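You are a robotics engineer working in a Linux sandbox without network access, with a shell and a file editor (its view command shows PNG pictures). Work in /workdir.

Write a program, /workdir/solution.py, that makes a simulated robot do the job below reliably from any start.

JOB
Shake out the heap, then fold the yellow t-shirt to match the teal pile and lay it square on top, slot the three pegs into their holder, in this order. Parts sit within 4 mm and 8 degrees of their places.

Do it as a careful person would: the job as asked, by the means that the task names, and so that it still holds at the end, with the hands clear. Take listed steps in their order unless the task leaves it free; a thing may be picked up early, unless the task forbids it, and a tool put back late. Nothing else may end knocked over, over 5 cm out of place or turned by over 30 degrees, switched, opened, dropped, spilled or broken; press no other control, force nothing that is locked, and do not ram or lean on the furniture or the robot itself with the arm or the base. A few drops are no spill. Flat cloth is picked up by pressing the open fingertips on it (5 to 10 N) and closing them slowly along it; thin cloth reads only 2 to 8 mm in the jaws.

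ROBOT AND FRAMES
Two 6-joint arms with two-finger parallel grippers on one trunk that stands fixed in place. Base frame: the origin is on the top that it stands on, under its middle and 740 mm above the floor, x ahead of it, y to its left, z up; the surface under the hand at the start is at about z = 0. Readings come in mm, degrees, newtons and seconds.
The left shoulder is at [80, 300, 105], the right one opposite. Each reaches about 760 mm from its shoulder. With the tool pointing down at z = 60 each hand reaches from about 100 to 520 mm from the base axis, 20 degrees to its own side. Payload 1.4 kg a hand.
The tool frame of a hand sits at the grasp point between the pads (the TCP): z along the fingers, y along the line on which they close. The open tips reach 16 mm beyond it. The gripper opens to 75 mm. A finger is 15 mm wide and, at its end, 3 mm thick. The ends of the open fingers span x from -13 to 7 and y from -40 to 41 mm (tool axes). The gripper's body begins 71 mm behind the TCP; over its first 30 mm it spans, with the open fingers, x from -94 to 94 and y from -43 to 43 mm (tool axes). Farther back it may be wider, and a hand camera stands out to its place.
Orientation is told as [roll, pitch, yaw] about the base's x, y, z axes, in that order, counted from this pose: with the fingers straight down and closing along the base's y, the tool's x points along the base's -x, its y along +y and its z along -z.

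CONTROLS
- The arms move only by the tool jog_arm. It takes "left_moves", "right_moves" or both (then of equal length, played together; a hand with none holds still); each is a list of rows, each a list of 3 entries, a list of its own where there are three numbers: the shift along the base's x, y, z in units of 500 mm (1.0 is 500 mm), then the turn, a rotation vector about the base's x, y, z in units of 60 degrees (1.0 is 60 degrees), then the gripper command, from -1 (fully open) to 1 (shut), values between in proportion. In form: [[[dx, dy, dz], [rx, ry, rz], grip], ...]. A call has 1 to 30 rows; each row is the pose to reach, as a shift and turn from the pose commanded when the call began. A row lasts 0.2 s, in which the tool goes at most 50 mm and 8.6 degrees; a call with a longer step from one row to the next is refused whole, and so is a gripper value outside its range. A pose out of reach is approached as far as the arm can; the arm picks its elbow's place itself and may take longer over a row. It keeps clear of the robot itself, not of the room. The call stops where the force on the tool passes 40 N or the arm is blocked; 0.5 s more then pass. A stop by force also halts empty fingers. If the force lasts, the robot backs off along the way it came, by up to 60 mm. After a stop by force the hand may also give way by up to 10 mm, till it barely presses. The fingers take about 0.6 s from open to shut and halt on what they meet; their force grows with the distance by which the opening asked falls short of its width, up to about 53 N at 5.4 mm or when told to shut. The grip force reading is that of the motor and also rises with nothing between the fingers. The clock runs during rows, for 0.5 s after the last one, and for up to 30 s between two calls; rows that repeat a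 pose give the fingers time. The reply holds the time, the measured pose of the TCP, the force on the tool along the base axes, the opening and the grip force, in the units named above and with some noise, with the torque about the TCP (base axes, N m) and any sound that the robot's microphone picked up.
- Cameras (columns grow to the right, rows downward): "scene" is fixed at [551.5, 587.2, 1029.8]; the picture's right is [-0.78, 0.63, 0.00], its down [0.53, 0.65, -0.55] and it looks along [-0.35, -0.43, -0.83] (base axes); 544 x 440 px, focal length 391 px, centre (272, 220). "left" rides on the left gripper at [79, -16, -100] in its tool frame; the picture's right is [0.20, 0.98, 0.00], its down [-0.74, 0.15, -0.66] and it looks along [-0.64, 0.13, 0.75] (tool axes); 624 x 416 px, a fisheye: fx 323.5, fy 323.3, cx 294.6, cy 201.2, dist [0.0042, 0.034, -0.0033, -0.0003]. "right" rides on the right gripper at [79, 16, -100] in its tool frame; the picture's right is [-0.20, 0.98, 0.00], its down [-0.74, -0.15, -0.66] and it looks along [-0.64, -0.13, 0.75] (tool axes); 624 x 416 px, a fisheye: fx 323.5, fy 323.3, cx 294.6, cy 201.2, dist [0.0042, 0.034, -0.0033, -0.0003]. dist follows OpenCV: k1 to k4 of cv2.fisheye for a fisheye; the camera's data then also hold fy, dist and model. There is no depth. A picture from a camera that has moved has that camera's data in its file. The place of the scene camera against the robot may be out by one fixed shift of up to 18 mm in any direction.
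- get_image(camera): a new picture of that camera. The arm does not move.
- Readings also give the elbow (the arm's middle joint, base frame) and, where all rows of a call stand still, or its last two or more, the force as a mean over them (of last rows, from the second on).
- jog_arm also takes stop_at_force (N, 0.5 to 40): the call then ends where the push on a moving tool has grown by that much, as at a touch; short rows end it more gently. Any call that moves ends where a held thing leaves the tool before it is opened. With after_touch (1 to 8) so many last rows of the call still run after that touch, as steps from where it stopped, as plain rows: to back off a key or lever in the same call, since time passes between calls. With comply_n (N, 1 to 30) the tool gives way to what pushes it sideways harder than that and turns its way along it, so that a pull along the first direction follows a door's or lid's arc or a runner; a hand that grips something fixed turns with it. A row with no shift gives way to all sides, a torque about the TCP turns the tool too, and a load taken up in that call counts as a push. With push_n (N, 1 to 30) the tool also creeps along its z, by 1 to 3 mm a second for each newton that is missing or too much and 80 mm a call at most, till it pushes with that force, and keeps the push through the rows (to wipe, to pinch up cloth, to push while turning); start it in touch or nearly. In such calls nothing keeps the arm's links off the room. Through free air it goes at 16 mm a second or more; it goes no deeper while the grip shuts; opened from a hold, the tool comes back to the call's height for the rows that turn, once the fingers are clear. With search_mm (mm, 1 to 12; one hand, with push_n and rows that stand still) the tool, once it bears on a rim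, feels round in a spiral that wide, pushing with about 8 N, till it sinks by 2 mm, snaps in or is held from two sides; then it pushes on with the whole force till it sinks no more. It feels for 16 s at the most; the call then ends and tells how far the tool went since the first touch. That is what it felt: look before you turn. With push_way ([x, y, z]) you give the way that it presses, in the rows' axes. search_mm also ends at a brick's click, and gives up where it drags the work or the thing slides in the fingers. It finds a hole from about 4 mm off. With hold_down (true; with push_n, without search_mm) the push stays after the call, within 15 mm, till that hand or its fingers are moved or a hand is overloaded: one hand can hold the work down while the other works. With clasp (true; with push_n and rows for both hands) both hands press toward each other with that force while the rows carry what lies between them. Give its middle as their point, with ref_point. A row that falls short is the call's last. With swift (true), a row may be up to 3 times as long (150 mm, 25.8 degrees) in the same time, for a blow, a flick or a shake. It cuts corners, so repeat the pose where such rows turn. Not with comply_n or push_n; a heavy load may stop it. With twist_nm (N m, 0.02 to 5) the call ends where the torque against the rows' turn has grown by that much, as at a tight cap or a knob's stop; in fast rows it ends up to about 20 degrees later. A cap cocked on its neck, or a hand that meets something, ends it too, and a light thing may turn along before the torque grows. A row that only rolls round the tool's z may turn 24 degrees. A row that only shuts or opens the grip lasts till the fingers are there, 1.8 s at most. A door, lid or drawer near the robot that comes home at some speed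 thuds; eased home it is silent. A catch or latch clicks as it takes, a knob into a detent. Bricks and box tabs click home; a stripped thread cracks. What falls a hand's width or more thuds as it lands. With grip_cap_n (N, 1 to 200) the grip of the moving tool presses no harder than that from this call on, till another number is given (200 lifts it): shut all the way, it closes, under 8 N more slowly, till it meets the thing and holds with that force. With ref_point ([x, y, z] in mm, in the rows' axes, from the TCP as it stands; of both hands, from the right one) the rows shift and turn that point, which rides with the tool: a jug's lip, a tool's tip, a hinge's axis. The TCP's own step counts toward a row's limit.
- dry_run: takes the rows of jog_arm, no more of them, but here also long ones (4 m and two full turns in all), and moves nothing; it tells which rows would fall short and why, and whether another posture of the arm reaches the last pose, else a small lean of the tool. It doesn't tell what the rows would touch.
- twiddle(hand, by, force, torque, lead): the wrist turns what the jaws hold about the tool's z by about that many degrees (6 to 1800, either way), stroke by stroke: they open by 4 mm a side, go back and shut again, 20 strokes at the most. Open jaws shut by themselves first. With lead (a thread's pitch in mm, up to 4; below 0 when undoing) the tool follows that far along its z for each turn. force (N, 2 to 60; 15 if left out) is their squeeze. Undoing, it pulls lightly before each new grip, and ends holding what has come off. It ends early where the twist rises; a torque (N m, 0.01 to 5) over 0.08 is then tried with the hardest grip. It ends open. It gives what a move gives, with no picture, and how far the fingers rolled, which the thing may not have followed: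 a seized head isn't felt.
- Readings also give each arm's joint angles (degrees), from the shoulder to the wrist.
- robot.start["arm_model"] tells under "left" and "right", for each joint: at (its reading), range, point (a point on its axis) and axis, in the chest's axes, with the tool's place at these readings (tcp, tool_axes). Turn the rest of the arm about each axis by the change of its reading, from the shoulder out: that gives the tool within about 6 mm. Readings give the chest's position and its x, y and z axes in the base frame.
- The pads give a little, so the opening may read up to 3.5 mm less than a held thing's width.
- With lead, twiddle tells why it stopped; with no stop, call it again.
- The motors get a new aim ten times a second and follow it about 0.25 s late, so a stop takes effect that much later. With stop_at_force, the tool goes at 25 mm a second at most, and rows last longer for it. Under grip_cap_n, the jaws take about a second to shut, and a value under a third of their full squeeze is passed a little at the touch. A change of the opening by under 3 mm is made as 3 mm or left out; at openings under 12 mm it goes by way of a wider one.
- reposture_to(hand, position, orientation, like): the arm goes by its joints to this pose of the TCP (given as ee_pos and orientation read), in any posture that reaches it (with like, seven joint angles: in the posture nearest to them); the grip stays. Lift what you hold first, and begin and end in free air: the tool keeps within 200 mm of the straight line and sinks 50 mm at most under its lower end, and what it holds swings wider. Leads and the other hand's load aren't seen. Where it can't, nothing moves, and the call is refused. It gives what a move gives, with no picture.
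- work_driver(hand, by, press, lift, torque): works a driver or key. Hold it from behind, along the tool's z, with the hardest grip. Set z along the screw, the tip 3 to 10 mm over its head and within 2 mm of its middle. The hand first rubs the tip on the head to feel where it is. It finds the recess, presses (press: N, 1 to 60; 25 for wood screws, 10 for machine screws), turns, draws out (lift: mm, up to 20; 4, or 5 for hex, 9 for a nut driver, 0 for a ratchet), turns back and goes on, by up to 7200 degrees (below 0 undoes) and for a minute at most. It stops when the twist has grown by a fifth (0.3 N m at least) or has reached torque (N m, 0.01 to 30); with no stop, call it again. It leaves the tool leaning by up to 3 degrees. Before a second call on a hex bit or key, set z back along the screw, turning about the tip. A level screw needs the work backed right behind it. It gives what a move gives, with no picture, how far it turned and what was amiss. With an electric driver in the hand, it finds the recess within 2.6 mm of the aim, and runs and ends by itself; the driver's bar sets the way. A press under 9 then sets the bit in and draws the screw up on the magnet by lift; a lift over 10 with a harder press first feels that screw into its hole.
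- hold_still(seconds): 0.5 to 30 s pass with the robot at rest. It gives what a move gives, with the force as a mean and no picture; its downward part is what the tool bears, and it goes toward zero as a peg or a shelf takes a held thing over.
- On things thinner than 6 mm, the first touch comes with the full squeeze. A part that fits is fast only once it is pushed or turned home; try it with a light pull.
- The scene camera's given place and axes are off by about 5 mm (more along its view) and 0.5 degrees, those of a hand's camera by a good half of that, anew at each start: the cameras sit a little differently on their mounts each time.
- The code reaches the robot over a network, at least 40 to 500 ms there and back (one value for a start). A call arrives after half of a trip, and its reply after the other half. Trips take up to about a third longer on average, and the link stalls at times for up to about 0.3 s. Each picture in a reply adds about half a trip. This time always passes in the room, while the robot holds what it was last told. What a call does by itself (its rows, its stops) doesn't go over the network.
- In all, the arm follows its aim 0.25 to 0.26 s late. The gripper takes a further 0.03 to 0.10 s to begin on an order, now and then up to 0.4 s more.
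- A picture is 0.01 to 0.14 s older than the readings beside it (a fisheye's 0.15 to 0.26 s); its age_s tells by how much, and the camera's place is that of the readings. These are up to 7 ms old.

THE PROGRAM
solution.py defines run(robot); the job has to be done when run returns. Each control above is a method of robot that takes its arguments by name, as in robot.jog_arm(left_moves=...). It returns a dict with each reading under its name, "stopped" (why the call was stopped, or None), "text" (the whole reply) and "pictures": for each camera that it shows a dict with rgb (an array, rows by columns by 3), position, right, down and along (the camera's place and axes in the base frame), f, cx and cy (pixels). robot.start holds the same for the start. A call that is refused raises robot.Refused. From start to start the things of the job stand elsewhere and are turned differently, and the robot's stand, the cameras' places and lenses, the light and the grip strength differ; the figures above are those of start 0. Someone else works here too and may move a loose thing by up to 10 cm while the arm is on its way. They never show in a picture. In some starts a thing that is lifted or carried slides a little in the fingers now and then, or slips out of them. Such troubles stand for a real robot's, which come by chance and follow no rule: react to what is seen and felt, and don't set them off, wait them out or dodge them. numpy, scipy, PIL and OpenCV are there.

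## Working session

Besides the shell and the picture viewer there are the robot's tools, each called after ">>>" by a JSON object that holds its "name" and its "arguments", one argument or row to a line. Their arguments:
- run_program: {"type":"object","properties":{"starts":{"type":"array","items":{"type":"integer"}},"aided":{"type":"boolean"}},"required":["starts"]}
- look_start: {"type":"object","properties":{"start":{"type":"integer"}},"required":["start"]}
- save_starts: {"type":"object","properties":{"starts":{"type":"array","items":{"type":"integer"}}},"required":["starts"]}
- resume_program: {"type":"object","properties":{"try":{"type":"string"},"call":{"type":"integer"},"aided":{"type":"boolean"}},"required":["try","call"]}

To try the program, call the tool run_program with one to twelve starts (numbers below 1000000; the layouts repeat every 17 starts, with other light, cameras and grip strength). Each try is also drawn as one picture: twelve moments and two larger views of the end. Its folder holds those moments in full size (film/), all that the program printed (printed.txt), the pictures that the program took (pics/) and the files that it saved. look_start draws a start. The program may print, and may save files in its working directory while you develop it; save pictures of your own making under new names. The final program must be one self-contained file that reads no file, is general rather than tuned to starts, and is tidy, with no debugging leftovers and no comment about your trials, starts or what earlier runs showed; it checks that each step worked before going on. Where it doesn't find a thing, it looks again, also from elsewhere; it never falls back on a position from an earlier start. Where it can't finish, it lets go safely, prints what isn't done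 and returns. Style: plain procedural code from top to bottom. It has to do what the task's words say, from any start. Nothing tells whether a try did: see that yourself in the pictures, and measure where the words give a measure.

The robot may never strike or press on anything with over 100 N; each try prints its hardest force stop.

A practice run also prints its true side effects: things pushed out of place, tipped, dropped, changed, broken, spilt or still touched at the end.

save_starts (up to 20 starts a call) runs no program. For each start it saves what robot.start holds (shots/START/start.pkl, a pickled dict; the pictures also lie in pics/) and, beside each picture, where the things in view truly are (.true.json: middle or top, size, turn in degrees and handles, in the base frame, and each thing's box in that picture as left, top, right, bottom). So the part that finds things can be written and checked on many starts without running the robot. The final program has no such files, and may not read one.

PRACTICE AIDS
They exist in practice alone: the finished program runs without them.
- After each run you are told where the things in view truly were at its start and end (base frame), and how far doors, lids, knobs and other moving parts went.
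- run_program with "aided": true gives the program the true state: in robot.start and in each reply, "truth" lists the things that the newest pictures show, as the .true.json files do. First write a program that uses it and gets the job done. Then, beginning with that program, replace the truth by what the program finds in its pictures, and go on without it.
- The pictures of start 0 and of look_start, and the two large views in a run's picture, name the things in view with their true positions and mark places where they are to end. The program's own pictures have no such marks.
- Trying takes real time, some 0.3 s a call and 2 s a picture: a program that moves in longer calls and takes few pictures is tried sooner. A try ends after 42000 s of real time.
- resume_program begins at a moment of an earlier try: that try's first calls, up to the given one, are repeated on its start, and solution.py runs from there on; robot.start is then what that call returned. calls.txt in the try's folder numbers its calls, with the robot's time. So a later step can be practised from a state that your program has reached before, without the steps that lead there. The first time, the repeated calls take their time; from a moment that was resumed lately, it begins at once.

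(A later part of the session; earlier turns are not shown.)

```bash
cd /workdir; cat src/a_arm.py; cat src/build.sh
```

```text
import re
from itertools import product

import cv2
import numpy as np
from scipy.ndimage import map_coordinates
from scipy.optimize import least_squares
from scipy.spatial.transform import Rotation as Rot

HANDS = ("left", "right")
SIDE = {"left": 1, "right": -1}
OTHER = {"left": "right", "right": "left"}
BASE = {"left": np.array([60.0, 300.0]), "right": np.array([60.0, -300.0])}
TOOL_DOWN = np.diag([-1.0, 1.0, -1.0])
TIP = np.array([-3.0, 0.0, 16.0])  # middle of the fingertips, in the tool frame
WRIST_TO_TIP = TIP + [43.5, 0, 166.5]
UP = np.array([0.0, 0.0, 1.0])
AHEAD = np.array([1.0, 0.0])
JOINT_RANGE = np.array([[-140, -84, 28, -83, -83, -113], [140, 114, 168, 83, 83, 113]])
# Balls that stand for the left arm (the right one mirrors y): link, centre in the link's frame, radius.
BALLS = np.array([
    [0, 0, 0, 137, 50], [0, 0, -10, 262, 58], [1, 0, -5, 70, 39], [1, 0, -5, 125, 25], [1, 0, -7, 180, 24],
    [1, -5, -19, 265, 22], [2, 0, -25, 49, 20], [2, -78, 0, 79, 30], [2, -35, 0, 79, 25], [3, 7, -13, 36, 20],
    [4, 8, 0, -83, 30], [4, -82, -38, -92, 14], [4, -88, 35, -92, 12], [4, 81, -23, -135, 14],
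    [4, 70, 26, -98, 10], [4, -45, 0, -100, 25], [4, 3, 0, -10, 14]])
RADII = BALLS[:, 4]
ALONG_EDGE = (1, 0.12, 0.12)  # cloth bends freely about the fingertips' edge, the tool's x
SAME_SLOPE = ((0.15, 1, 0.15), (0.15, 1, 0.15), (0.15, 13, 0.15))  # the jaws close as steeply as asked
SAME_FACING = ((0.2, 0.1, 0.1), (0.5, 8, 0.5), (0.2, 0.1, 0.1))  # what hangs from the jaws keeps facing the robot
# Usual errors and their spread: of the six joints and the hand's droop (degrees), then of a camera's mount
# (shifts in mm, turns in degrees).
ARM_ERRORS = np.array([[0, 0.2, 0.3, 0.9, 0, 0, 1.3, 0, 0, 0, 0, 0, 0],
                       [1.3, 0.5, 0.6, 1.8, 1.7, 2, 0.3, 1.5, 1.5, 1.5, 0.3, 0.3, 0.3]])
SCENE_ERRORS = np.array([[0, 0, 0, 0, 0, 0], [10, 10, 10, 0.4, 0.4, 0.5]])
ERRORS = {"left": ARM_ERRORS, "right": ARM_ERRORS, "scene": SCENE_ERRORS}

state = {}  # the robot, its newest readings and their errors, the openings asked of the jaws and what they pinch


class Setback(Exception):
    """A step did not work out."""


# ---------------------------------------------------------------- geometry

def unit(v):
    v = np.asarray(v, float)
    return v / (np.linalg.norm(v) + 1e-12)


def at(p, z):
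    return np.array([p[0], p[1], z], float)


def left_of(d):
    return np.array([-d[1], d[0]])


def angle(d):
    return np.degrees(np.arctan2(d[1], d[0]))


def heading(degrees):
    return np.array([np.cos(np.radians(degrees)), np.sin(np.radians(degrees))])


def turn(axis, degrees):
    """Rotations about one axis."""
    return Rot.from_rotvec(np.multiply.outer(np.radians(degrees), unit(axis))).as_matrix()


def tilt(lean):
    """Turn that leans the fingertips along `lean`, by its length in degrees."""
    return turn([lean[1], -lean[0], 0], np.hypot(*lean))


def tool(yaw, lean=(0, 0)):
    return tilt(lean) @ turn(UP, yaw) @ TOOL_DOWN


def axes_from(x, z):
    """Tool axes with this x, and z as near to the given one as that allows."""
    x = unit(x)
    z = unit(z - x * (x @ z))
    return np.column_stack([x, np.cross(z, x), z])


def turn_by(degrees):
    """The rotation with this rotation vector."""
    return cv2.Rodrigues(np.radians(degrees))[0]


def turn_between(Ra, Rb):
    return np.degrees(Rot.from_matrix(Rb @ Ra.T).as_rotvec())


def between(a, b, t):
    """The pose a share t of the way from a to b. A pose is (place of the fingertips, tool axes as columns)."""
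    return a[0] + (b[0] - a[0]) * t, turn_by(turn_between(a[1], b[1]) * t) @ a[1]


# ---------------------------------------------------------------- arm model

def joints(hand, p, R):
    """Joint angles for a pose or a stack of poses. Beyond reach the elbow bends backward."""
    wrist = p - R @ WRIST_TO_TIP - at(BASE[hand], 105)
    swing = np.arctan2(wrist[..., 1], wrist[..., 0])
    cos, sin = np.cos(swing)[..., None], np.sin(swing)[..., None]
    out, left, up = cos * R[..., 0, :] + sin * R[..., 1, :], cos * R[..., 1, :] - sin * R[..., 0, :], R[..., 2, :]
    pitch = np.arctan2(out[..., 2], up[..., 2]) % (2 * np.pi)
    r = np.hypot(wrist[..., 0], wrist[..., 1]) - 20 - 73.9 * np.sin(pitch)
    h = wrist[..., 2] - 73.9 * np.cos(pitch)
    c = (r * r + h * h - 264 ** 2 - 252.2 ** 2) / (2 * 264 * 252.2)
    bend = np.arccos(np.clip(c, -1, 1)) - np.maximum(0, c - 1)
    shoulder = np.arctan2(r, h) - np.arctan2(252.2 * np.sin(bend), 264 + 252.2 * np.cos(bend))
    elbow = bend + np.radians(13.77)
    x = out * np.cos(pitch)[..., None] - up * np.sin(pitch)[..., None]
    return np.degrees(np.stack([swing, shoulder, elbow, pitch - shoulder - elbow,
                                np.arcsin(np.clip(left[..., 2], -1, 1)), np.arctan2(-x[..., 1], x[..., 0])], -1))


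def frames(hand, q):
    """Origins and axes of the links for a stack of joint angles; the last one is the tool's pose."""
    x, y, z = np.eye(3)
    swing = turn(z, q[:, 0])
    upper, fore, wrist = [swing @ turn(y, a) for a in (q[:, 1], q[:, 1:3].sum(1) - 13.77, q[:, 1:4].sum(1))]
    neck = wrist @ turn(x, -q[:, 4])
    axes = [upper, fore, wrist, neck, neck @ turn(z, q[:, 5])]
    steps = [at(BASE[hand], 105) + 20 * swing @ x, 264 * upper @ z, 252.2 * fore @ z, 73.9 * wrist @ z,
             axes[4] @ WRIST_TO_TIP]
    return np.cumsum(steps, 0), np.array(axes)


def twists(hand, p, R, point):
    """How a point on the hand shifts and turns for one degree of each joint, and of the hand's droop."""
    origins, axes = [part[:, 0] for part in frames(hand, joints(hand, p, R)[None])]
    lines = np.array([UP, *[axes[0][:, 1]] * 3, -axes[2][:, 0], R[:, 2], np.cross(UP, R[:, 2])])
    pivots = np.array([at(BASE[hand], 0), *origins[[0, 1, 2, 3, 3, 2]]])
    return np.hstack([np.radians(np.cross(lines, point - pivots)), lines])


def trued(hand, p, R, sign=1):
    """The true pose for a read one, or with a sign of -1 the other way round."""
    twist = sign * state["errors"][hand][:7] @ twists(hand, p, R, p)
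    return p + twist[:3], turn_by(twist[3:]) @ R


def balls(hand, q):
    """Centres of the arm's balls, for each row of joint angles."""
    origins, axes = frames(hand, np.atleast_2d(q))
    link = BALLS[:, 0]
    return np.swapaxes(origins[link], 0, 1) + np.einsum("bnij,bj->nbi", axes[link], BALLS[:, 1:4] * [1, SIDE[hand], 1])


def gap(a, b):
    """Least distance between two arms, given by their balls."""
    return (np.linalg.norm(a[:, :, None] - b[:, None], axis=-1) - RADII[:, None] - RADII).min((1, 2))


def strain(hand, q, other, floor):
    """By how much postures break the joints' ranges or come too near the arm's own axis, the table,
    the trunk or the other arm."""
    own = balls(hand, q)
    shoulder, elbow, pitch = np.radians([q[:, 1], q[:, 1:3].sum(1) - 13.77, q[:, 1:4].sum(1)])
    excess = [
        (12 - 264 * np.sin(shoulder) - 252.2 * np.sin(elbow) - 73.9 * np.sin(pitch)) / 4,
        np.maximum(JOINT_RANGE[0] - q, q - JOINT_RANGE[1]).max(1),
        np.minimum(q[:, 2] - 123, q[:, 2] + 0.35 * q[:, 3] - 146),
        (50 - q[:, 2]) / 12,
        (floor + 6 + RADII - own[..., 2])[:, :-1].max(1),
        (58 + RADII - np.linalg.norm(own[..., :2], axis=-1)).max(1),
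        (105 + RADII - np.linalg.norm(own - at(BASE[OTHER[hand]], 50), axis=-1)).max(1),
        np.zeros(len(q)) if other is None else (40 - gap(own, other)) / 2]
    return (np.maximum(0, excess) ** 2).sum(0)


def plan(wishes, care=1, floor=0, before=None):
    """Tool axes, as near to each hand's wish as the arms can take them.

    A wish is (places, axes). `care` weighs the errors of the axes' components (base axes by tool axes);
    `before` holds the poses just before, to whose joint angles the new ones keep close.
    """
    dice = np.random.default_rng(0)
    best = {h: (before or wishes)[h][1] for h in wishes}
    arms = {h: None if h in wishes else balls(h, joints(h, *pose(h))) for h in HANDS}
    total = {}
    for spread in (30, 22, 15, 10, 6, 3, 1.5):
        for h, (places, wish) in wishes.items():
            turns = Rot.from_rotvec(dice.normal(0, spread, (120 if before else 500, 3)), degrees=True).as_matrix()
            R = np.concatenate([[best[h], wish], turns @ best[h]])
            cost = ((R - wish) ** 2 * care).sum((1, 2))
            for p in np.atleast_2d(places):
                q = joints(h, p, R)
                cost += strain(h, q, arms[OTHER[h]], floor) / 30 + (np.maximum(0, abs(q[:, 4]) - 55) / 50) ** 2
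            if before:
                cost += (((q - joints(h, *before[h])) / 55) ** 4).sum(1)
            best[h], arms[h], total[h] = R[cost.argmin()], balls(h, q[cost.argmin()]), cost.min()
    return best, sum(total.values())


def planned(stations, care, floor=0):
    """Stations (dicts of the hands' wished poses), cut short and given axes that the arms can take."""
    done = [{h: pose(h) for h in stations[0]}]
    for a, b in zip(done[:1] + list(stations), stations):
        count = 1 + int(max(max(np.linalg.norm(b[h][0] - a[h][0]) / 70,
                                np.linalg.norm(turn_between(a[h][1], b[h][1])) / 25) for h in b))
        for t in np.linspace(0, 1, count + 1)[1:]:
            wishes = {h: between(a[h], b[h], t) for h in b}
            axes, cost = plan(wishes, care, floor, done[-1])
            done.append({h: (wishes[h][0], axes[h]) for h in b})
            trace(done[-1], wishes, cost)  #dbg
    return done[1:]


# ---------------------------------------------------------------- moving

def reading(hand, name):
    return state["readings"][hand + "_" + name]


def read_pose(hand):
    R = Rot.from_euler("xyz", reading(hand, "orientation"), degrees=True).as_matrix() @ TOOL_DOWN
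    return np.array(reading(hand, "ee_pos"), float) + R @ TIP, R


def pose(hand):
    return trued(hand, *read_pose(hand))


def rows_between(a, b, step, degrees):
    """How many rows of at most this step and turn lie between two stations (dicts of the hands' poses)."""
    return max(max(np.linalg.norm(b[h][0] - b[h][1] @ TIP - a[h][0] + a[h][1] @ TIP) / step,
                   np.linalg.norm(turn_between(a[h][1], b[h][1])) / degrees) for h in a)


def play(rows, **options):
    """Play each hand's rows of (place, axes, opening); tells why they were stopped, if they were.

    A row that an arm cannot take ends a call. The next call then leads on to the row behind it.
    """
    origin, pace = {h: pose(h) for h in rows}, 3 if options.get("swift") else 1
    while all(rows.values()):
        lead = int(rows_between(origin, {h: own[0] for h, own in rows.items()}, 47 * pace, 8 * pace))
        call = {h: [*[(*between(origin[h], own[0], (k + 1) / (lead + 1)), own[0][2]) for k in range(lead)], *own][:30]
                for h, own in rows.items()}
        moves = {}
        for hand, own in call.items():
            p0, R0 = trued(hand, *origin[hand], -1)
            moves[hand + "_moves"] = []
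            for place, axes, opening in own:
                p, R = trued(hand, place, axes, -1)
                moves[hand + "_moves"].append([((p - R @ TIP - p0 + R0 @ TIP) / 500).tolist(),
                                               (turn_between(R0, R) / 60).tolist(),
                                               float(np.clip(1 - opening / 37.5, -1, 1))])
                state["opening"][hand] = opening
        try:
            reply = state["readings"] = state["robot"].jog_arm(**moves, **options)
        except state["robot"].Refused as refusal:
            state["readings"] = state["robot"].hold_still(seconds=0.5)
            log('REFUSED', refusal)  #dbg
            return str(refusal)
        note(call)  #dbg
        if reply["stopped"]:
            return reply["stopped"]
        short = re.search(r"out of reach.*?row (\d+)", reply["text"])
        origin = {h: pose(h) if short else call[h][-1][:2] for h in rows}
        rows = {h: own[max(1, (int(short[1]) if short else 30) - lead):] for h, own in rows.items()}
    return None


def go(*stations, step=44, opening=None, wait=0, rest=0, **options):
    """Straight moves through stations (dicts of the hands' poses), in rows of at most `step` mm,
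    with `wait` rows at the first station and `rest` rows at the last."""
    path = [{h: pose(h) for h in stations[0]}, *stations]
    degrees = 20 if options.get("swift") else 7.5
    total = np.cumsum([0] + [1e-6 + rows_between(a, b, step, degrees) for a, b in zip(path, path[1:])])
    marks = np.interp(np.linspace(0, total[-1], int(total[-1]) + 2)[1:], total, np.arange(len(path)))
    rows = {h: [] for h in path[0]}
    for mark in sorted([*marks, *[1] * wait, *[marks[-1]] * rest]):
        i = min(int(mark), len(path) - 2)
        for h, own in rows.items():
            own.append((*between(path[i][h], path[i + 1][h], mark - i),
                        state["opening"][h] if opening is None else opening))
    return play(rows, **options)


def shifted(hands, shift):
    """The hands' poses, moved by one shift."""
    return {h: (pose(h)[0] + shift, pose(h)[1]) for h in hands}


def fly(goals, above=120, opening=None):
    """Quick moves of empty hands by their joints at a safe height, one after the other where they would meet."""
    ends = [{h: pose(h) for h in goals}, goals]
    if max(np.linalg.norm((goals[h][0] - pose(h)[0])[:2]) + np.linalg.norm(turn_between(goals[h][1], pose(h)[1]))
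           for h in goals) < 50:
        return go(goals, opening=opening, rest=1)
    raised = []
    for end in ends:
        wishes = {h: (at(p, max(p[2], above)), R) for h, (p, R) in end.items()}
        axes = plan(wishes, floor=above - 40)[0]
        raised.append({h: (wishes[h][0], axes[h]) for h in goals})
    first, last = [{h: joints(h, *end.get(h, pose(h))) for h in HANDS} for end in raised]
    t = np.linspace(0, 1, 25)
    routes = []
    for share, lead in ((1, "left"), (0.7, "left"), (0.7, "right"), (0.5, "left"), (0.5, "right")):
        q = {h: first[h] + np.outer(np.clip((t if h == lead else t - 1 + share) / share, 0, 1), last[h] - first[h])
             for h in HANDS}
        routes.append((sum(strain(h, q[h], balls(OTHER[h], q[OTHER[h]]), 0).max() for h in goals) - 40 * share, q))
    log('  fly', [round(r[0]) for r in routes])  #dbg
    tools = {h: [part[-1] for part in frames(h, q)] for h, q in min(routes, key=lambda r: r[0])[1].items()}
    middle = [{h: (at(tools[h][0][i], max(tools[h][0][i][2], above)), tools[h][1][i]) for h in goals}
              for i in range(len(t))]
    return go(*middle, goals, step=100, opening=opening, rest=1, swift=True)


def park(centre=(340, 0), radius=260, hands=HANDS):
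    """Put the arms where they hide least of a patch of the table from the scene camera."""
    eye = np.array(state["robot"].start["pictures"]["scene"]["position"], float)
    spots = np.array([at(centre + r * radius * heading(a), 0) for r in (0.5, 1) for a in range(0, 360, 15)])
    sight = (eye - spots) / np.linalg.norm(eye - spots, axis=1)[:, None]
    goals = {}
    for hand in hands:
        options = []
        for swing, r in product((70, 100, 130), (250, 380)):
            out = heading(SIDE[hand] * swing)
            goal = at(BASE[hand] + r * out, 150), tool(angle(out), out * 12)
            miss = np.linalg.norm(np.cross(balls(hand, joints(hand, *goal))[0, :, None] - spots, sight), axis=-1)
            options.append(((miss < np.maximum(RADII, 45)[:, None] + 25).any(0).sum() + swing / 100 + r / 1000, goal))
        goals[hand] = min(options, key=lambda o: o[0])[1]
    fly(goals, above=140)


cd /workdir/src; cat a_arm.py b_see.py c_cloth.py d_shirt.py $(ls e_*.py 2>/dev/null) z_dbg.py ids.py $1 > ../solution.py
```

```bash
cd /workdir; cat src/b_see.py src/c_cloth.py
```

```text
# ---------------------------------------------------------------- seeing

def look(camera):
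    """A new picture, with the camera's pose corrected for the errors known so far."""
    reply = state["robot"].get_image(camera=camera)
    picture = reply["pictures"][camera]
    eye, effects = np.array(picture["position"], float), np.eye(6)
    if camera in HANDS:
        p, R = read_pose(camera)
        effects = np.vstack([twists(camera, p, R, eye), np.kron(np.eye(2), R.T)])
    twist = state["errors"][camera] @ effects
    axes = {name: turn_by(twist[3:]) @ picture[name] for name in ("right", "down", "along")}
    picture = dict(picture, position=eye + twist[:3], effects=effects, **axes)
    keep(camera, reply, picture)  #dbg
    return picture


def project(picture, points):
    axes = np.array([picture["right"], picture["down"], picture["along"]], float)
    q = (points - picture["position"]) @ axes.T
    if "dist" in picture:
        r = np.hypot(q[..., 0], q[..., 1]) + 1e-9
        theta = np.arctan2(r, q[..., 2])
        scale = theta * np.polyval(list(picture["dist"])[::-1] + [1], theta ** 2) / r
    else:
        scale = 1 / np.maximum(q[..., 2], 1)
    return (picture["cx"] + picture["f"] * q[..., 0] * scale,
            picture["cy"] + picture.get("fy", picture["f"]) * q[..., 1] * scale)


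def grid(centre, half, step, along=AHEAD):
    """Places on the table, row by row along `along`; `half` is the half length and half width."""
    s, t = np.meshgrid(*[np.arange(-v, v + step / 2, step) for v in np.broadcast_to(half, 2)], indexing="ij")
    return np.asarray(centre[:2], float) + s[..., None] * along + t[..., None] * left_of(along)


def sample(picture, points):
    """The picture's colours at a grid of points; black where it does not show them."""
    u, v = project(picture, points)
    smooth = cv2.GaussianBlur(np.asarray(picture["rgb"], np.float32), (0, 0), 0.6)
    return cv2.remap(smooth, u.astype(np.float32), v.astype(np.float32), cv2.INTER_LINEAR)


def top_view(picture, places, z):
    return sample(picture, np.dstack([places, np.full(places.shape[:2], float(z))]))


def disc(pixels):
    return cv2.getStructuringElement(cv2.MORPH_ELLIPSE, (int(pixels) | 1, int(pixels) | 1))


def morph(mask, operation, pixels):
    return cv2.morphologyEx(mask.astype(np.uint8), operation, disc(pixels)) > 0


def yellowness(view):
    r, g, b = view[..., 0], view[..., 1], view[..., 2]
    return np.where(r > g - 12, (g - b - 0.7 * (r - g)) / (g + 60), 0)


def yellow(view, step):
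    """Yellow cloth, with the narrow highlights on it that the camera shows as white."""
    cloth = yellowness(view) > 0.11
    white = (view[..., :2].min(-1) > 246) & ~cloth
    narrow = white & ~morph(morph(white, cv2.MORPH_OPEN, 24 / step), cv2.MORPH_DILATE, 16 / step)
    return cloth | (narrow & morph(cloth, cv2.MORPH_DILATE, 20 / step))


def teal(view, step):
    r, g, b = view[..., 0], view[..., 1], view[..., 2]
    return (g - r > 0.13 * (g + 40)) & (b - r > 0.72 * (g - r))


def pieces(mask, places, weight=1.0):
    """The places of each connected part of a mask, holes included; the weightiest comes first."""
    step = np.linalg.norm(places[0, 1] - places[0, 0])
    mask, weight, found = morph(mask, cv2.MORPH_OPEN, 4 / step), np.broadcast_to(weight, mask.shape), []
    for outline in cv2.findContours(mask.astype(np.uint8), cv2.RETR_EXTERNAL, cv2.CHAIN_APPROX_NONE)[0]:
        if cv2.contourArea(outline) * step ** 2 > 120:
            found.append(cv2.drawContours(np.zeros(mask.shape, np.uint8), [outline], -1, 1, -1) > 0)
    return [places[inside] for inside in sorted(found, key=lambda inside: -weight[inside].sum())]


def patches(picture, colour, centre, half, step, heights):
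    """Points of the table under each thing of a colour that fills these heights; the largest comes first."""
    places = grid(centre, half, step)
    views = [top_view(picture, places, z) for z in heights]
    weight = np.clip(yellowness(views[0]) - 0.15, 0.001, 0.1) if colour is yellow else 1.0
    return pieces(np.all([colour(view, step) for view in views], 0), places, weight)


def in_view(picture, hand, places, z):
    """Which places a hand's picture shows, clear of its own fingers."""
    p, R = pose(hand)
    free = np.zeros(np.shape(picture["rgb"]), np.float32)
    free[2:-90, 2:-2] = 1
    for side in (1, -1):
        corners = [(x, side * (reading(hand, "grip_width") / 2 + y), depth) for depth, width, thickness in
                   ((2, 10, 5), (-35, 15, 12), (-75, 22, 28)) for x in (-width, width) for y in (-4, thickness)]
        pixels = np.column_stack(project(picture, p + np.array(corners) @ R.T)).astype(np.int32)
        cv2.fillConvexPoly(free, cv2.convexHull(pixels), (0, 0, 0))
    return top_view(dict(picture, rgb=free), places, z)[..., 0] > 0.99


def raster(points, centre, half, step, along=AHEAD):
    """Which cells of a grid hold points."""
    mask = np.zeros(grid(centre, half, step).shape[:2], bool)
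    cells = np.int32(np.floor(((points - centre[:2]) @ np.column_stack([along, left_of(along)]) + half) / step + 0.51))
    cells = cells[((cells >= 0) & (cells < mask.shape)).all(1)]
    mask[cells[:, 0], cells[:, 1]] = True
    return mask


def offset(picture, hand, colour, heights, outline, p, guess):
    """By how much a hand's picture shows a known outline shifted around p, and how well the two agree then."""
    step, half, reach = 2.5, 100, 45
    places = grid(p + guess, half, step)
    seen = np.all([colour(top_view(picture, places, z), step) for z in heights], 0)
    weight = np.exp(-((places - p - guess) ** 2).sum(-1) / 2 / 55 ** 2)
    weight *= np.all([in_view(picture, hand, places, z) for z in heights], 0)
    known = raster(outline, p, half + reach, step)
    agreed = cv2.matchTemplate(np.float32(2 * known - 1), np.float32((2 * seen - 1) * weight), cv2.TM_CCORR)
    agreed /= weight.sum() + 1
    shifts = -grid((0, 0), reach, step)
    best = np.unravel_index((agreed - (shifts ** 2).sum(-1) / 150 ** 2).argmax(), agreed.shape)
    return guess + shifts[best], agreed[best] * ((seen * weight).sum() > 0.015 * weight.sum())


def footprint(*search):
    return (patches(*search) + [np.zeros((0, 2))])[0]


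def nearby(points, p, radius):
    return points[np.linalg.norm(points - p[:2], axis=1) < radius]


def tip_of(points, out):
    reach = points @ out
    return points[reach > reach.max() - 3].mean(0)


def corner_of(points, side, end):
    """Where a thing's side and end meet; `side` and `end` point outward, at right angles."""
    p = tip_of(points, unit(side + end))
    for _ in range(2):
        back, inward = (p - points) @ end, (p - points) @ side
        along_side = points[(back > 12) & (back < 36)]
        along_end = points[(inward > 6) & (inward < 32)]
        if min(len(along_side), len(along_end)) < 10:
            break
        p = side * np.percentile(along_side @ side, 99) + end * np.percentile(along_end @ end, 99)
    return p


def farthest_pair(points):
    hull = cv2.convexHull(points.astype(np.float32))[:, 0].astype(float)
    apart = np.linalg.norm(hull[:, None] - hull, axis=-1)
    return hull[list(np.unravel_index(apart.argmax(), apart.shape))]


def box_of(points, toward=AHEAD):
    """Middle, axis (the one nearest to `toward`), length and width of the tightest box."""
    centre, _, degrees = cv2.minAreaRect(points.astype(np.float32))
    axis = max((heading(degrees + k) for k in (0, 90, 180, 270)), key=lambda d: d @ toward)
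    return np.array(centre), axis, np.ptp(points @ axis), np.ptp(points @ left_of(axis))


def see_shirt(thick=6):
    """The shirt's footprint in the scene camera, with the arms out of the way."""
    park()
    points = footprint(look("scene"), yellow, (350, 60), (300, 560), 2, (thick / 2,))
    if len(points) < 2000:
        raise Setback("the yellow shirt is not in sight")
    return points


def camera_mount(hand):
    """Where the hand's camera sits, and its axes (right, down, along) as rows, in the tool frame."""
    picture, (p, R) = state["readings"]["pictures"][hand], read_pose(hand)
    return R.T @ (picture["position"] - p), np.array([picture[name] for name in ("right", "down", "along")]) @ R


def look_down(hand, target, height, roll=0, beside=False):
    """A picture from as nearly straight above `target` as the hand's camera gets, with the wrist rolled
    by about so many degrees. The target shows between the open fingers, or beside the nearly shut ones."""
    mount, axes = state["mount"][hand]
    sight, out = unit(([0.7, -0.18, 1] if beside else [0, -0.15, 1]) @ axes), unit(target[:2] - BASE[hand])
    other = balls(OTHER[hand], joints(OTHER[hand], *pose(OTHER[hand])))
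    options = []
    for back, aside in product(range(-80, 400, 40), (0, -60, 60)):
        eye = target + at(left_of(out) * aside - out * back, height)
        R = turn(target - eye, np.arange(0, 360, 10)) @ Rot.align_vectors([unit(target - eye)], [sight])[0].as_matrix()
        p = eye - R @ mount
        q = joints(hand, p, R)
        cost = np.hypot(back, aside) + 0.3 * abs(q[:, 5] - roll) + 10 * strain(hand, q, other, 60)
        options.append((cost.min(), p[cost.argmin()], R[cost.argmin()]))
    _, p, R = min(options, key=lambda o: o[0])
    fly({hand: (p, R)}, above=min(170, p[2]), opening=13 if beside else 75)
    go(shifted([hand], 0))
    return look(hand)


def sharpened(points):
    """The shirt's footprint from the scene camera, corrected wherever the right hand's camera sees it from above."""
    centre, z = box_of(points)[0], 8
    picture, places, rough = look_down("right", at(centre, z), 330), grid(centre, 280, 2), raster(points, centre, 280, 2)
    close = yellow(top_view(picture, places, z), 2) & morph(rough, cv2.MORPH_DILATE, 41)
    found = pieces(np.where(in_view(picture, "right", places, z), close, rough), places)
    if not found or len(found[0]) < 0.6 * len(points):
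        raise Setback("the cloth is not where it was seen")
    return found[0]


def see_folded(colour, centre, z):
    """The footprint of a folded shirt as the right hand sees it from high above, and that picture."""
    picture = look_down("right", at(centre, z), 400, beside=True)
    points = footprint(picture, colour, centre, 200, 2, (z,))
    if len(points) < 5000:
        raise Setback("the cloth is not where it was seen")
    return points, picture


def outline_of(points, centre, axis):
    """How far a folded shirt's edges lie from a centre, ahead along the axis, left, behind and right;
    and by how much anything sticks out beyond each."""
    edges, tips = [], []
    for out in (axis, left_of(axis), -axis, -left_of(axis)):
        s, bands = (points - centre) @ out, np.round((points - centre) @ left_of(out) / 8)
        profile = [s[bands == band].max() for band in np.unique(bands)]
        edges.append(np.percentile(profile, 65))
        tips.append(max(profile))
    return np.array(edges), np.subtract(tips, edges)


def neckline(picture, hand, centre, half, opening, z):
    """How clearly a hand's picture shows the front collar's arc, open toward `opening`, and where."""
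    places = grid(centre, np.add(half, 70), 1, opening)
    view = top_view(picture, places, z)
    cloth = morph(yellow(view, 1) & in_view(picture, hand, places, z), cv2.MORPH_ERODE, 9)
    shade = np.log(view[..., 1] + view[..., 2] + 20)
    s, t = np.mgrid[-12:13, -12:13]
    scores = []
    for depth in (42, 54, 66):
        lines = []
        for u in np.linspace(-0.9, 0.9, 11):
            normal = unit([1, -2 * u * depth / 55])
            across, along = (s * normal[0] + t * normal[1]) / 1.3, (s * normal[1] - t * normal[0]) / 4.5
            kernel = (across ** 2 - 1) * np.exp(-(across ** 2 + along ** 2) / 2)
            dark = cv2.dilate(cv2.filter2D(shade, -1, kernel - kernel.mean()) * cloth, disc(7))
            lines.append(np.roll(dark, (-round(depth * u * u), -round(55 * u)), (0, 1))[70:-70, 70:-70])
        scores.append(np.percentile(lines, 25, axis=0))
    score = np.max(scores, 0)
    return score.max(), places[70:-70, 70:-70][np.unravel_index(score.argmax(), score.shape)]




# ---------------------------------------------------------------- calibrating

EDGE_HEIGHT = 4  # of the outline of a flat shirt


def on_table(eye, sights):
    return eye + sights * (EDGE_HEIGHT - eye[2]) / sights[:, 2:]


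def shirt_edge(picture, hand, centre):
    """Lines of sight to the shirt's outline in a hand's picture."""
    places = grid(centre, 330, 1.5)
    cloth = raster(footprint(picture, yellow, centre, 330, 1.5, (EDGE_HEIGHT,)), centre, 330, 1.5)
    edge = morph(cloth, cv2.MORPH_GRADIENT, 3) & morph(in_view(picture, hand, places, EDGE_HEIGHT), cv2.MORPH_ERODE, 9)
    sights = np.column_stack([places[edge], np.full(edge.sum(), EDGE_HEIGHT)])[::9] - picture["position"]
    return sights[-sights[:, 2] > 0.5 * np.linalg.norm(sights, axis=1)]


def fit_errors(outline, eye, views):
    """Further errors of the arms and cameras with which the hands' views of the shirt's edge fall on its outline
    as the scene camera shows it from `eye`, and the median distance that is left."""
    centre = outline.mean(0)
    inside = np.uint8(raster(outline, centre, 400, 2))
    distance = cv2.distanceTransform(1 - inside, cv2.DIST_L2, 0) - cv2.distanceTransform(inside, cv2.DIST_L2, 0)
    distance = 2 * cv2.GaussianBlur(np.float64(distance - 0.5 * np.sign(distance)), (0, 0), 1.5)

    def errors_of(x):
        return {name: part * ERRORS[name][1] for name, part in zip(ERRORS, np.split(x[1:], [13, 26]))}

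    def distances(x):
        errors, places = errors_of(x), []
        for hand, picture, sights in views:
            twist = errors[hand] @ picture["effects"]
            places.append(on_table(picture["position"] + twist[:3], sights @ turn_by(twist[3:]).T))
        seen = on_table(eye, (np.vstack(places) - eye - errors["scene"][:3]) @ turn_by(errors["scene"][3:]))
        return map_coordinates(distance, (seen[:, :2] - centre + 400).T / 2, order=1, mode="nearest") - 3 * x[0]

    x = np.zeros(33)
    for limit in (40, 12, 5):
        x = least_squares(lambda x: np.append(limit * np.tanh(distances(x) / limit) / 7, x), x, max_nfev=15).x
    log('  calibrated', 'grow', (3 * x[0]).round(1), 'left', np.percentile(abs(distances(x)), [50, 80, 95]).round(1), len(distances(x)))  #dbg
    return errors_of(x), np.median(abs(distances(x)))


def calibrate(hem, along):
    """Find the errors of the arms and cameras from views of the flat shirt's corners in many postures."""
    state["errors"] = {name: usual for name, (usual, _) in ERRORS.items()}
    park()
    scene, views = look("scene"), []
    outline = footprint(scene, yellow, hem + along * 200, 400, 2, (EDGE_HEIGHT,))
    for hand in HANDS:
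        for s, t, height, roll in V['views']:
            target = hem + along * s + left_of(along) * t * SIDE[hand]
            picture = look_down(hand, at(target, 0), height, roll * SIDE[hand])
            views.append((hand, picture, shirt_edge(picture, hand, hem + along * 200)))
        park()
    errors, left = fit_errors(outline, scene["position"], views)
    if left > 4:
        raise Setback("the cameras do not agree on where the shirt lies")
    state["errors"] = {name: state["errors"][name] + errors[name] for name in errors}
    log('  errors', {k: v.round(1).tolist() for k, v in state['errors'].items()})  #dbg
# ---------------------------------------------------------------- holding cloth

HOVER = 55  # how far the hand stands back to look at what it is to pinch


def held(hand):
    return state["opening"][hand] == 0 and reading(hand, "grip_width") > 0.3


def spot(outline, p, inward, depth, camera=None, floor=0):
    """A place to pinch, `depth` mm in from the point p on the edge of the cloth that covers `outline`.

    `camera` is the side on which the hand's camera is to be, if it matters; `floor` is the height of what
    the cloth lies on.
    """
    return {"outline": outline, "seen": p, "inward": unit(inward), "depth": depth, "camera": camera, "floor": floor}


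def edge_spot(outline, corner, side, end, back, depth, slant=0, camera=None):
    """On the edge that faces `side`, `back` mm from its corner with the edge that faces `end`;
    the pinch goes in by `slant` degrees askew, toward the diagonal."""
    return spot(outline, corner - end * back, -heading(slant) @ [side, end], depth, camera)


def pinch_axes(spots, slope, before=None):
    """Tool axes for closing across each edge, with the inner fingertip raised by `slope` degrees."""
    options = []
    for turns in product((0, 180), repeat=len(spots)):
        wishes = {}
        for (h, s), extra in zip(spots.items(), turns):
            R = tool(angle(s["inward"]) + 90 + extra, s["inward"] * slope)
            if s["camera"] is None or R[:2, 0] @ s["camera"] > 0:
                wishes[h] = np.array([at(s["p"] - R[:2, 2] * HOVER / 2, HOVER), at(s["p"] - s["inward"] * 4, 8),
                                      at(s["p"] + s["inward"] * s["depth"], 3)]) + UP * s["floor"], R
        if len(wishes) == len(spots):
            options.append(plan(wishes, SAME_SLOPE, before=before))
    axes, cost = min(options, key=lambda o: o[1])
    trace({h: (at(s['p'], 3), axes[h]) for h, s in spots.items()}, None, cost)  #dbg
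    return axes


def jaws(s, R):
    """The line from the outer to the inner fingertip for a pinch at this spot."""
    across = R[:, 1] * np.sign(R[:2, 1] @ s["inward"])
    return across * min(75, (s["depth"] + 14) / np.hypot(*across[:2]))


def sag(R):
    """How much lower than their middle the fingertips' corners are as the tool pitches."""
    return 10 * abs(R[2, 0])


def over(spots, axes, height, back=0):
    """Poses with the lower fingertip this high over each spot."""
    poses = {}
    for h, s in spots.items():
        R, line = axes[h], jaws(s, axes[h])
        middle = s["p"] + s["inward"] * s["depth"] - line[:2] / 2 - R[:2, 2] * back
        poses[h] = at(middle, s["floor"] + height + abs(line[2]) / 2 + sag(R)), R
    return poses


def correct(hand, s, thick):
    """Find a spot in its hand's picture: first the outline around it, then the very edge."""
    picture, heights = look(hand), (s["floor"] + thick / 2,)
    shift, agreed = offset(picture, hand, yellow, heights, s["outline"], s["seen"], s["p"] - s["seen"])
    log('  refine', hand, s['seen'].round(), 'guess', (s['p'] - s['seen']).round(), 'shift', shift.round(), 'agreed', round(float(agreed), 2))  #dbg
    if agreed < 0.65:
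        raise Setback("the cloth is not where it was seen")
    places = grid(s["seen"] + shift, (12, 6), 1, s["inward"])
    rows = yellow(top_view(picture, places, heights[0]), 1).mean(1) > 0.4
    if rows.any() and in_view(picture, hand, places[:rows.argmax() + 1], heights[0]).mean() > 0.7:
        s["seen"] = s["seen"] + s["inward"] * (rows.argmax() - 12)
        log('    snap', rows.argmax() - 12)  #dbg
    s["p"], s["camera"] = s["seen"] + shift, pose(hand)[1][:2, 0]


def aim(spots, thick, slope, above):
    """Bring the open hands over the spots and correct these by the hands' cameras; gives the tool axes."""
    axes = pinch_axes(spots, slope)
    for _ in range(3):
        state["opening"].update({h: np.linalg.norm(jaws(s, axes[h])) for h, s in spots.items()})
        fly(over(spots, axes, HOVER, HOVER / 2), above)
        before = {h: s["p"] for h, s in spots.items()}
        for h, s in spots.items():
            correct(h, s, thick)
        moved = max(np.linalg.norm(s["p"] - before[h]) for h, s in spots.items())
        if moved > 5:
            axes = pinch_axes(spots, slope, {h: (at(s["p"], s["floor"]), axes[h]) for h, s in spots.items()})
        if moved < 30:
            break
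    return axes


def pinch(spots, thick, slope, above, wait):
    """Set one fingertip inside each edge and sweep the edge against it with the other."""
    axes = aim(spots, thick, slope, above)
    go(over(spots, axes, thick + 16), over(spots, axes, 2), step=24)
    rows = {}
    for h, s in spots.items():
        (p, R), line = pose(h), jaws(s, axes[h])
        closing = line * [1, 1, -np.sign(line[2])] / 2
        rows[h] = [(p + closing * (1 - share), R, state["opening"][h] * share)
                   for share in (*[1] * wait, 0.8, 0.6, 0.4, 0.2, 0, 0)]
    play(rows, push_n=7, push_way=[0, 0, -1])
    if V['pics']: [look(h) for h in spots]  #dbg
    state["grip"].update({h: dict(s, pose=pose(h)) for h, s in spots.items()})


def take(spots, thick=6, slope=6, above=110, least=0.8):
    """Pinch the cloth at these spots, deeper where a hand gets less than `least` mm of it."""
    spots = {h: dict(s, p=s["seen"]) for h, s in spots.items()}
    for attempt in range(3):
        pinch(spots, thick, slope, above, 4 + 3 * attempt)
        spots = {h: dict(s, depth=s["depth"] + 7) for h, s in spots.items()
                 if not (least if attempt < 2 else 0.3) < reading(h, "grip_width") < 14}
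        if not spots:
            return
        log('MISS', list(spots))  #dbg
        let_go({h: -s["inward"] * 20 for h, s in spots.items()})
    raise Setback("the fingers do not get hold of the cloth")


def carry(stations, care=ALONG_EDGE, floor=0, **options):
    """Move with cloth in the hands and check that it is still there."""
    route = planned(stations, care, floor)
    for _ in range(3):
        stopped = go(*route, **options)
        if not all(held(h) for h in route[0]):
            raise Setback("the cloth slipped from the fingers")
        if not stopped:
            return
        away = [sum(np.linalg.norm(p - pose(h)[0]) for h, (p, _) in station.items()) for station in route]
        route = route[np.argmin(away):]
    raise Setback("the arm was stopped: " + stopped)


def let_go(sweeps, gap=16):
    """Open the hands and brush the pinched edges flat, each along its sweep."""
    if V['pics']: [look(h) for h in sweeps]  #dbg
    raised = {h: (pose(h)[0] + UP * abs(pose(h)[1][2, 1]) * gap / 2, pose(h)[1]) for h in sweeps}
    route = planned([{h: (p + at(sweeps[h] * share, rise), R) for h, (p, R) in raised.items()}
                     for share, rise in ((1, 4), (1.3, 60))], 1)
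    state["opening"].update({h: reading(h, "grip_width") + gap for h in sweeps})
    go(raised, *route, step=28, wait=3)


def draw_out(hand):
    """Lift the cloth that one hand holds, shake it loose and draw it out across the free table."""
    def over_table(share, z):
        return {hand: (np.array([330, 75 + SIDE[hand] * 220 * share, z]), tool(0))}

    park(hands=[OTHER[hand]])
    go(*planned([{hand: (at(pose(hand)[0], 430), pose(hand)[1])}, over_table(0, 450)], 0.3))
    p, R = pose(hand)
    play({hand: [(p - UP * drop, R, 0) for drop in (0, 70, 0, 70, 0)]}, swift=True)
    go(*planned([over_table(*place) for place in ((-0.9, 430), (-0.5, 250), (0.4, 80), (1, 20))], 0.3))
    let_go({hand: np.array([0, SIDE[hand] * 20])}, 30)


def put_down():
    """Let go with both hands; cloth that is in the air is laid on the table first."""
    lifting = [h for h in HANDS if held(h) and pose(h)[0][2] > 45][-1:]
    others = [h for h in HANDS if h not in lifting and state["opening"][h] < 30]
    if others:
        let_go({h: np.zeros(2) for h in others}, 30)
    for hand in lifting:
        draw_out(hand)


def span():
    return np.linalg.norm(pose("left")[0] - pose("right")[0])


def midpoint():
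    return (pose("left")[0] + pose("right")[0])[:2] / 2


def facing():
    """The heading at right angles to the line between the hands."""
    return angle(-left_of(pose("left")[0] - pose("right")[0]))


def tension():
    across = unit(pose("left")[0] - pose("right")[0])
    return (np.array(reading("right", "wrist_force")) - reading("left", "wrist_force")) @ across / 2


def follow(hand, rotation, lean=(0, 0)):
    """Tool axes that keep the fingertips' edge along the pinched cloth, turned by `rotation` since the pinch,
    and lean as near to the given way as that allows."""
    grip = state["grip"][hand]
    edge = at(left_of(grip["inward"]), 0)
    return axes_from(rotation @ edge * np.sign(edge @ grip["pose"][1][:, 0]), tool(0, lean)[:, 2])


def leaning(hand):
    z = pose(hand)[1][:, 2]
    return unit(z[:2]) * np.degrees(np.arccos(-z[2]))


def pair(centre, z, yaw):
    """Both hands as far apart as they pinched, about a centre, and turned with the cloth to face `yaw`."""
    left, right = [state["grip"][h]["pose"][0] for h in HANDS]
    line, half = at(left_of(heading(yaw)), 0), np.linalg.norm(left - right) / 2 + 2
    swing = turn(UP, angle(line) - angle(left - right))
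    return {h: (at(centre, z) + SIDE[h] * half * line, follow(h, swing)) for h in HANDS}


def fold(goals, out, rise, lean, brush, sweep=180):
    """Turn the held cloth over, like a page, and let go of it at each hand's goal; `out` points from the fold
    toward the hands. These roll with the cloth and end with their tips leaning toward it by `lean` degrees."""
    hinge = at(left_of(out), 0)
    inward = {h: (turn(hinge, 180) @ at(state["grip"][h]["inward"], 0))[:2] for h in goals}
    stations = [{} for _ in range(10)]
    for h, goal in goals.items():
        start = pose(h)[0]
        height = rise * np.linalg.norm(goal - start) / 2 + V['lift']
        log('  fold', h, 'start', start.round(), 'goal', goal.round())  #dbg
        for station, t in zip(stations, np.linspace(0.1, 1, 10)):
            share = (1 - np.cos(np.pi * t)) / 2 * V['round'] + t * (1 - V['round'])
            station[h] = (start + (goal - start) * share + UP * height * np.sin(np.pi * t),
                          follow(h, turn(hinge, -sweep * t), leaning(h) * (1 - t) + inward[h] * lean * t))
    carry(stations, step=V['fstep'])
    let_go({h: -brush * inward[h] for h in goals})
```

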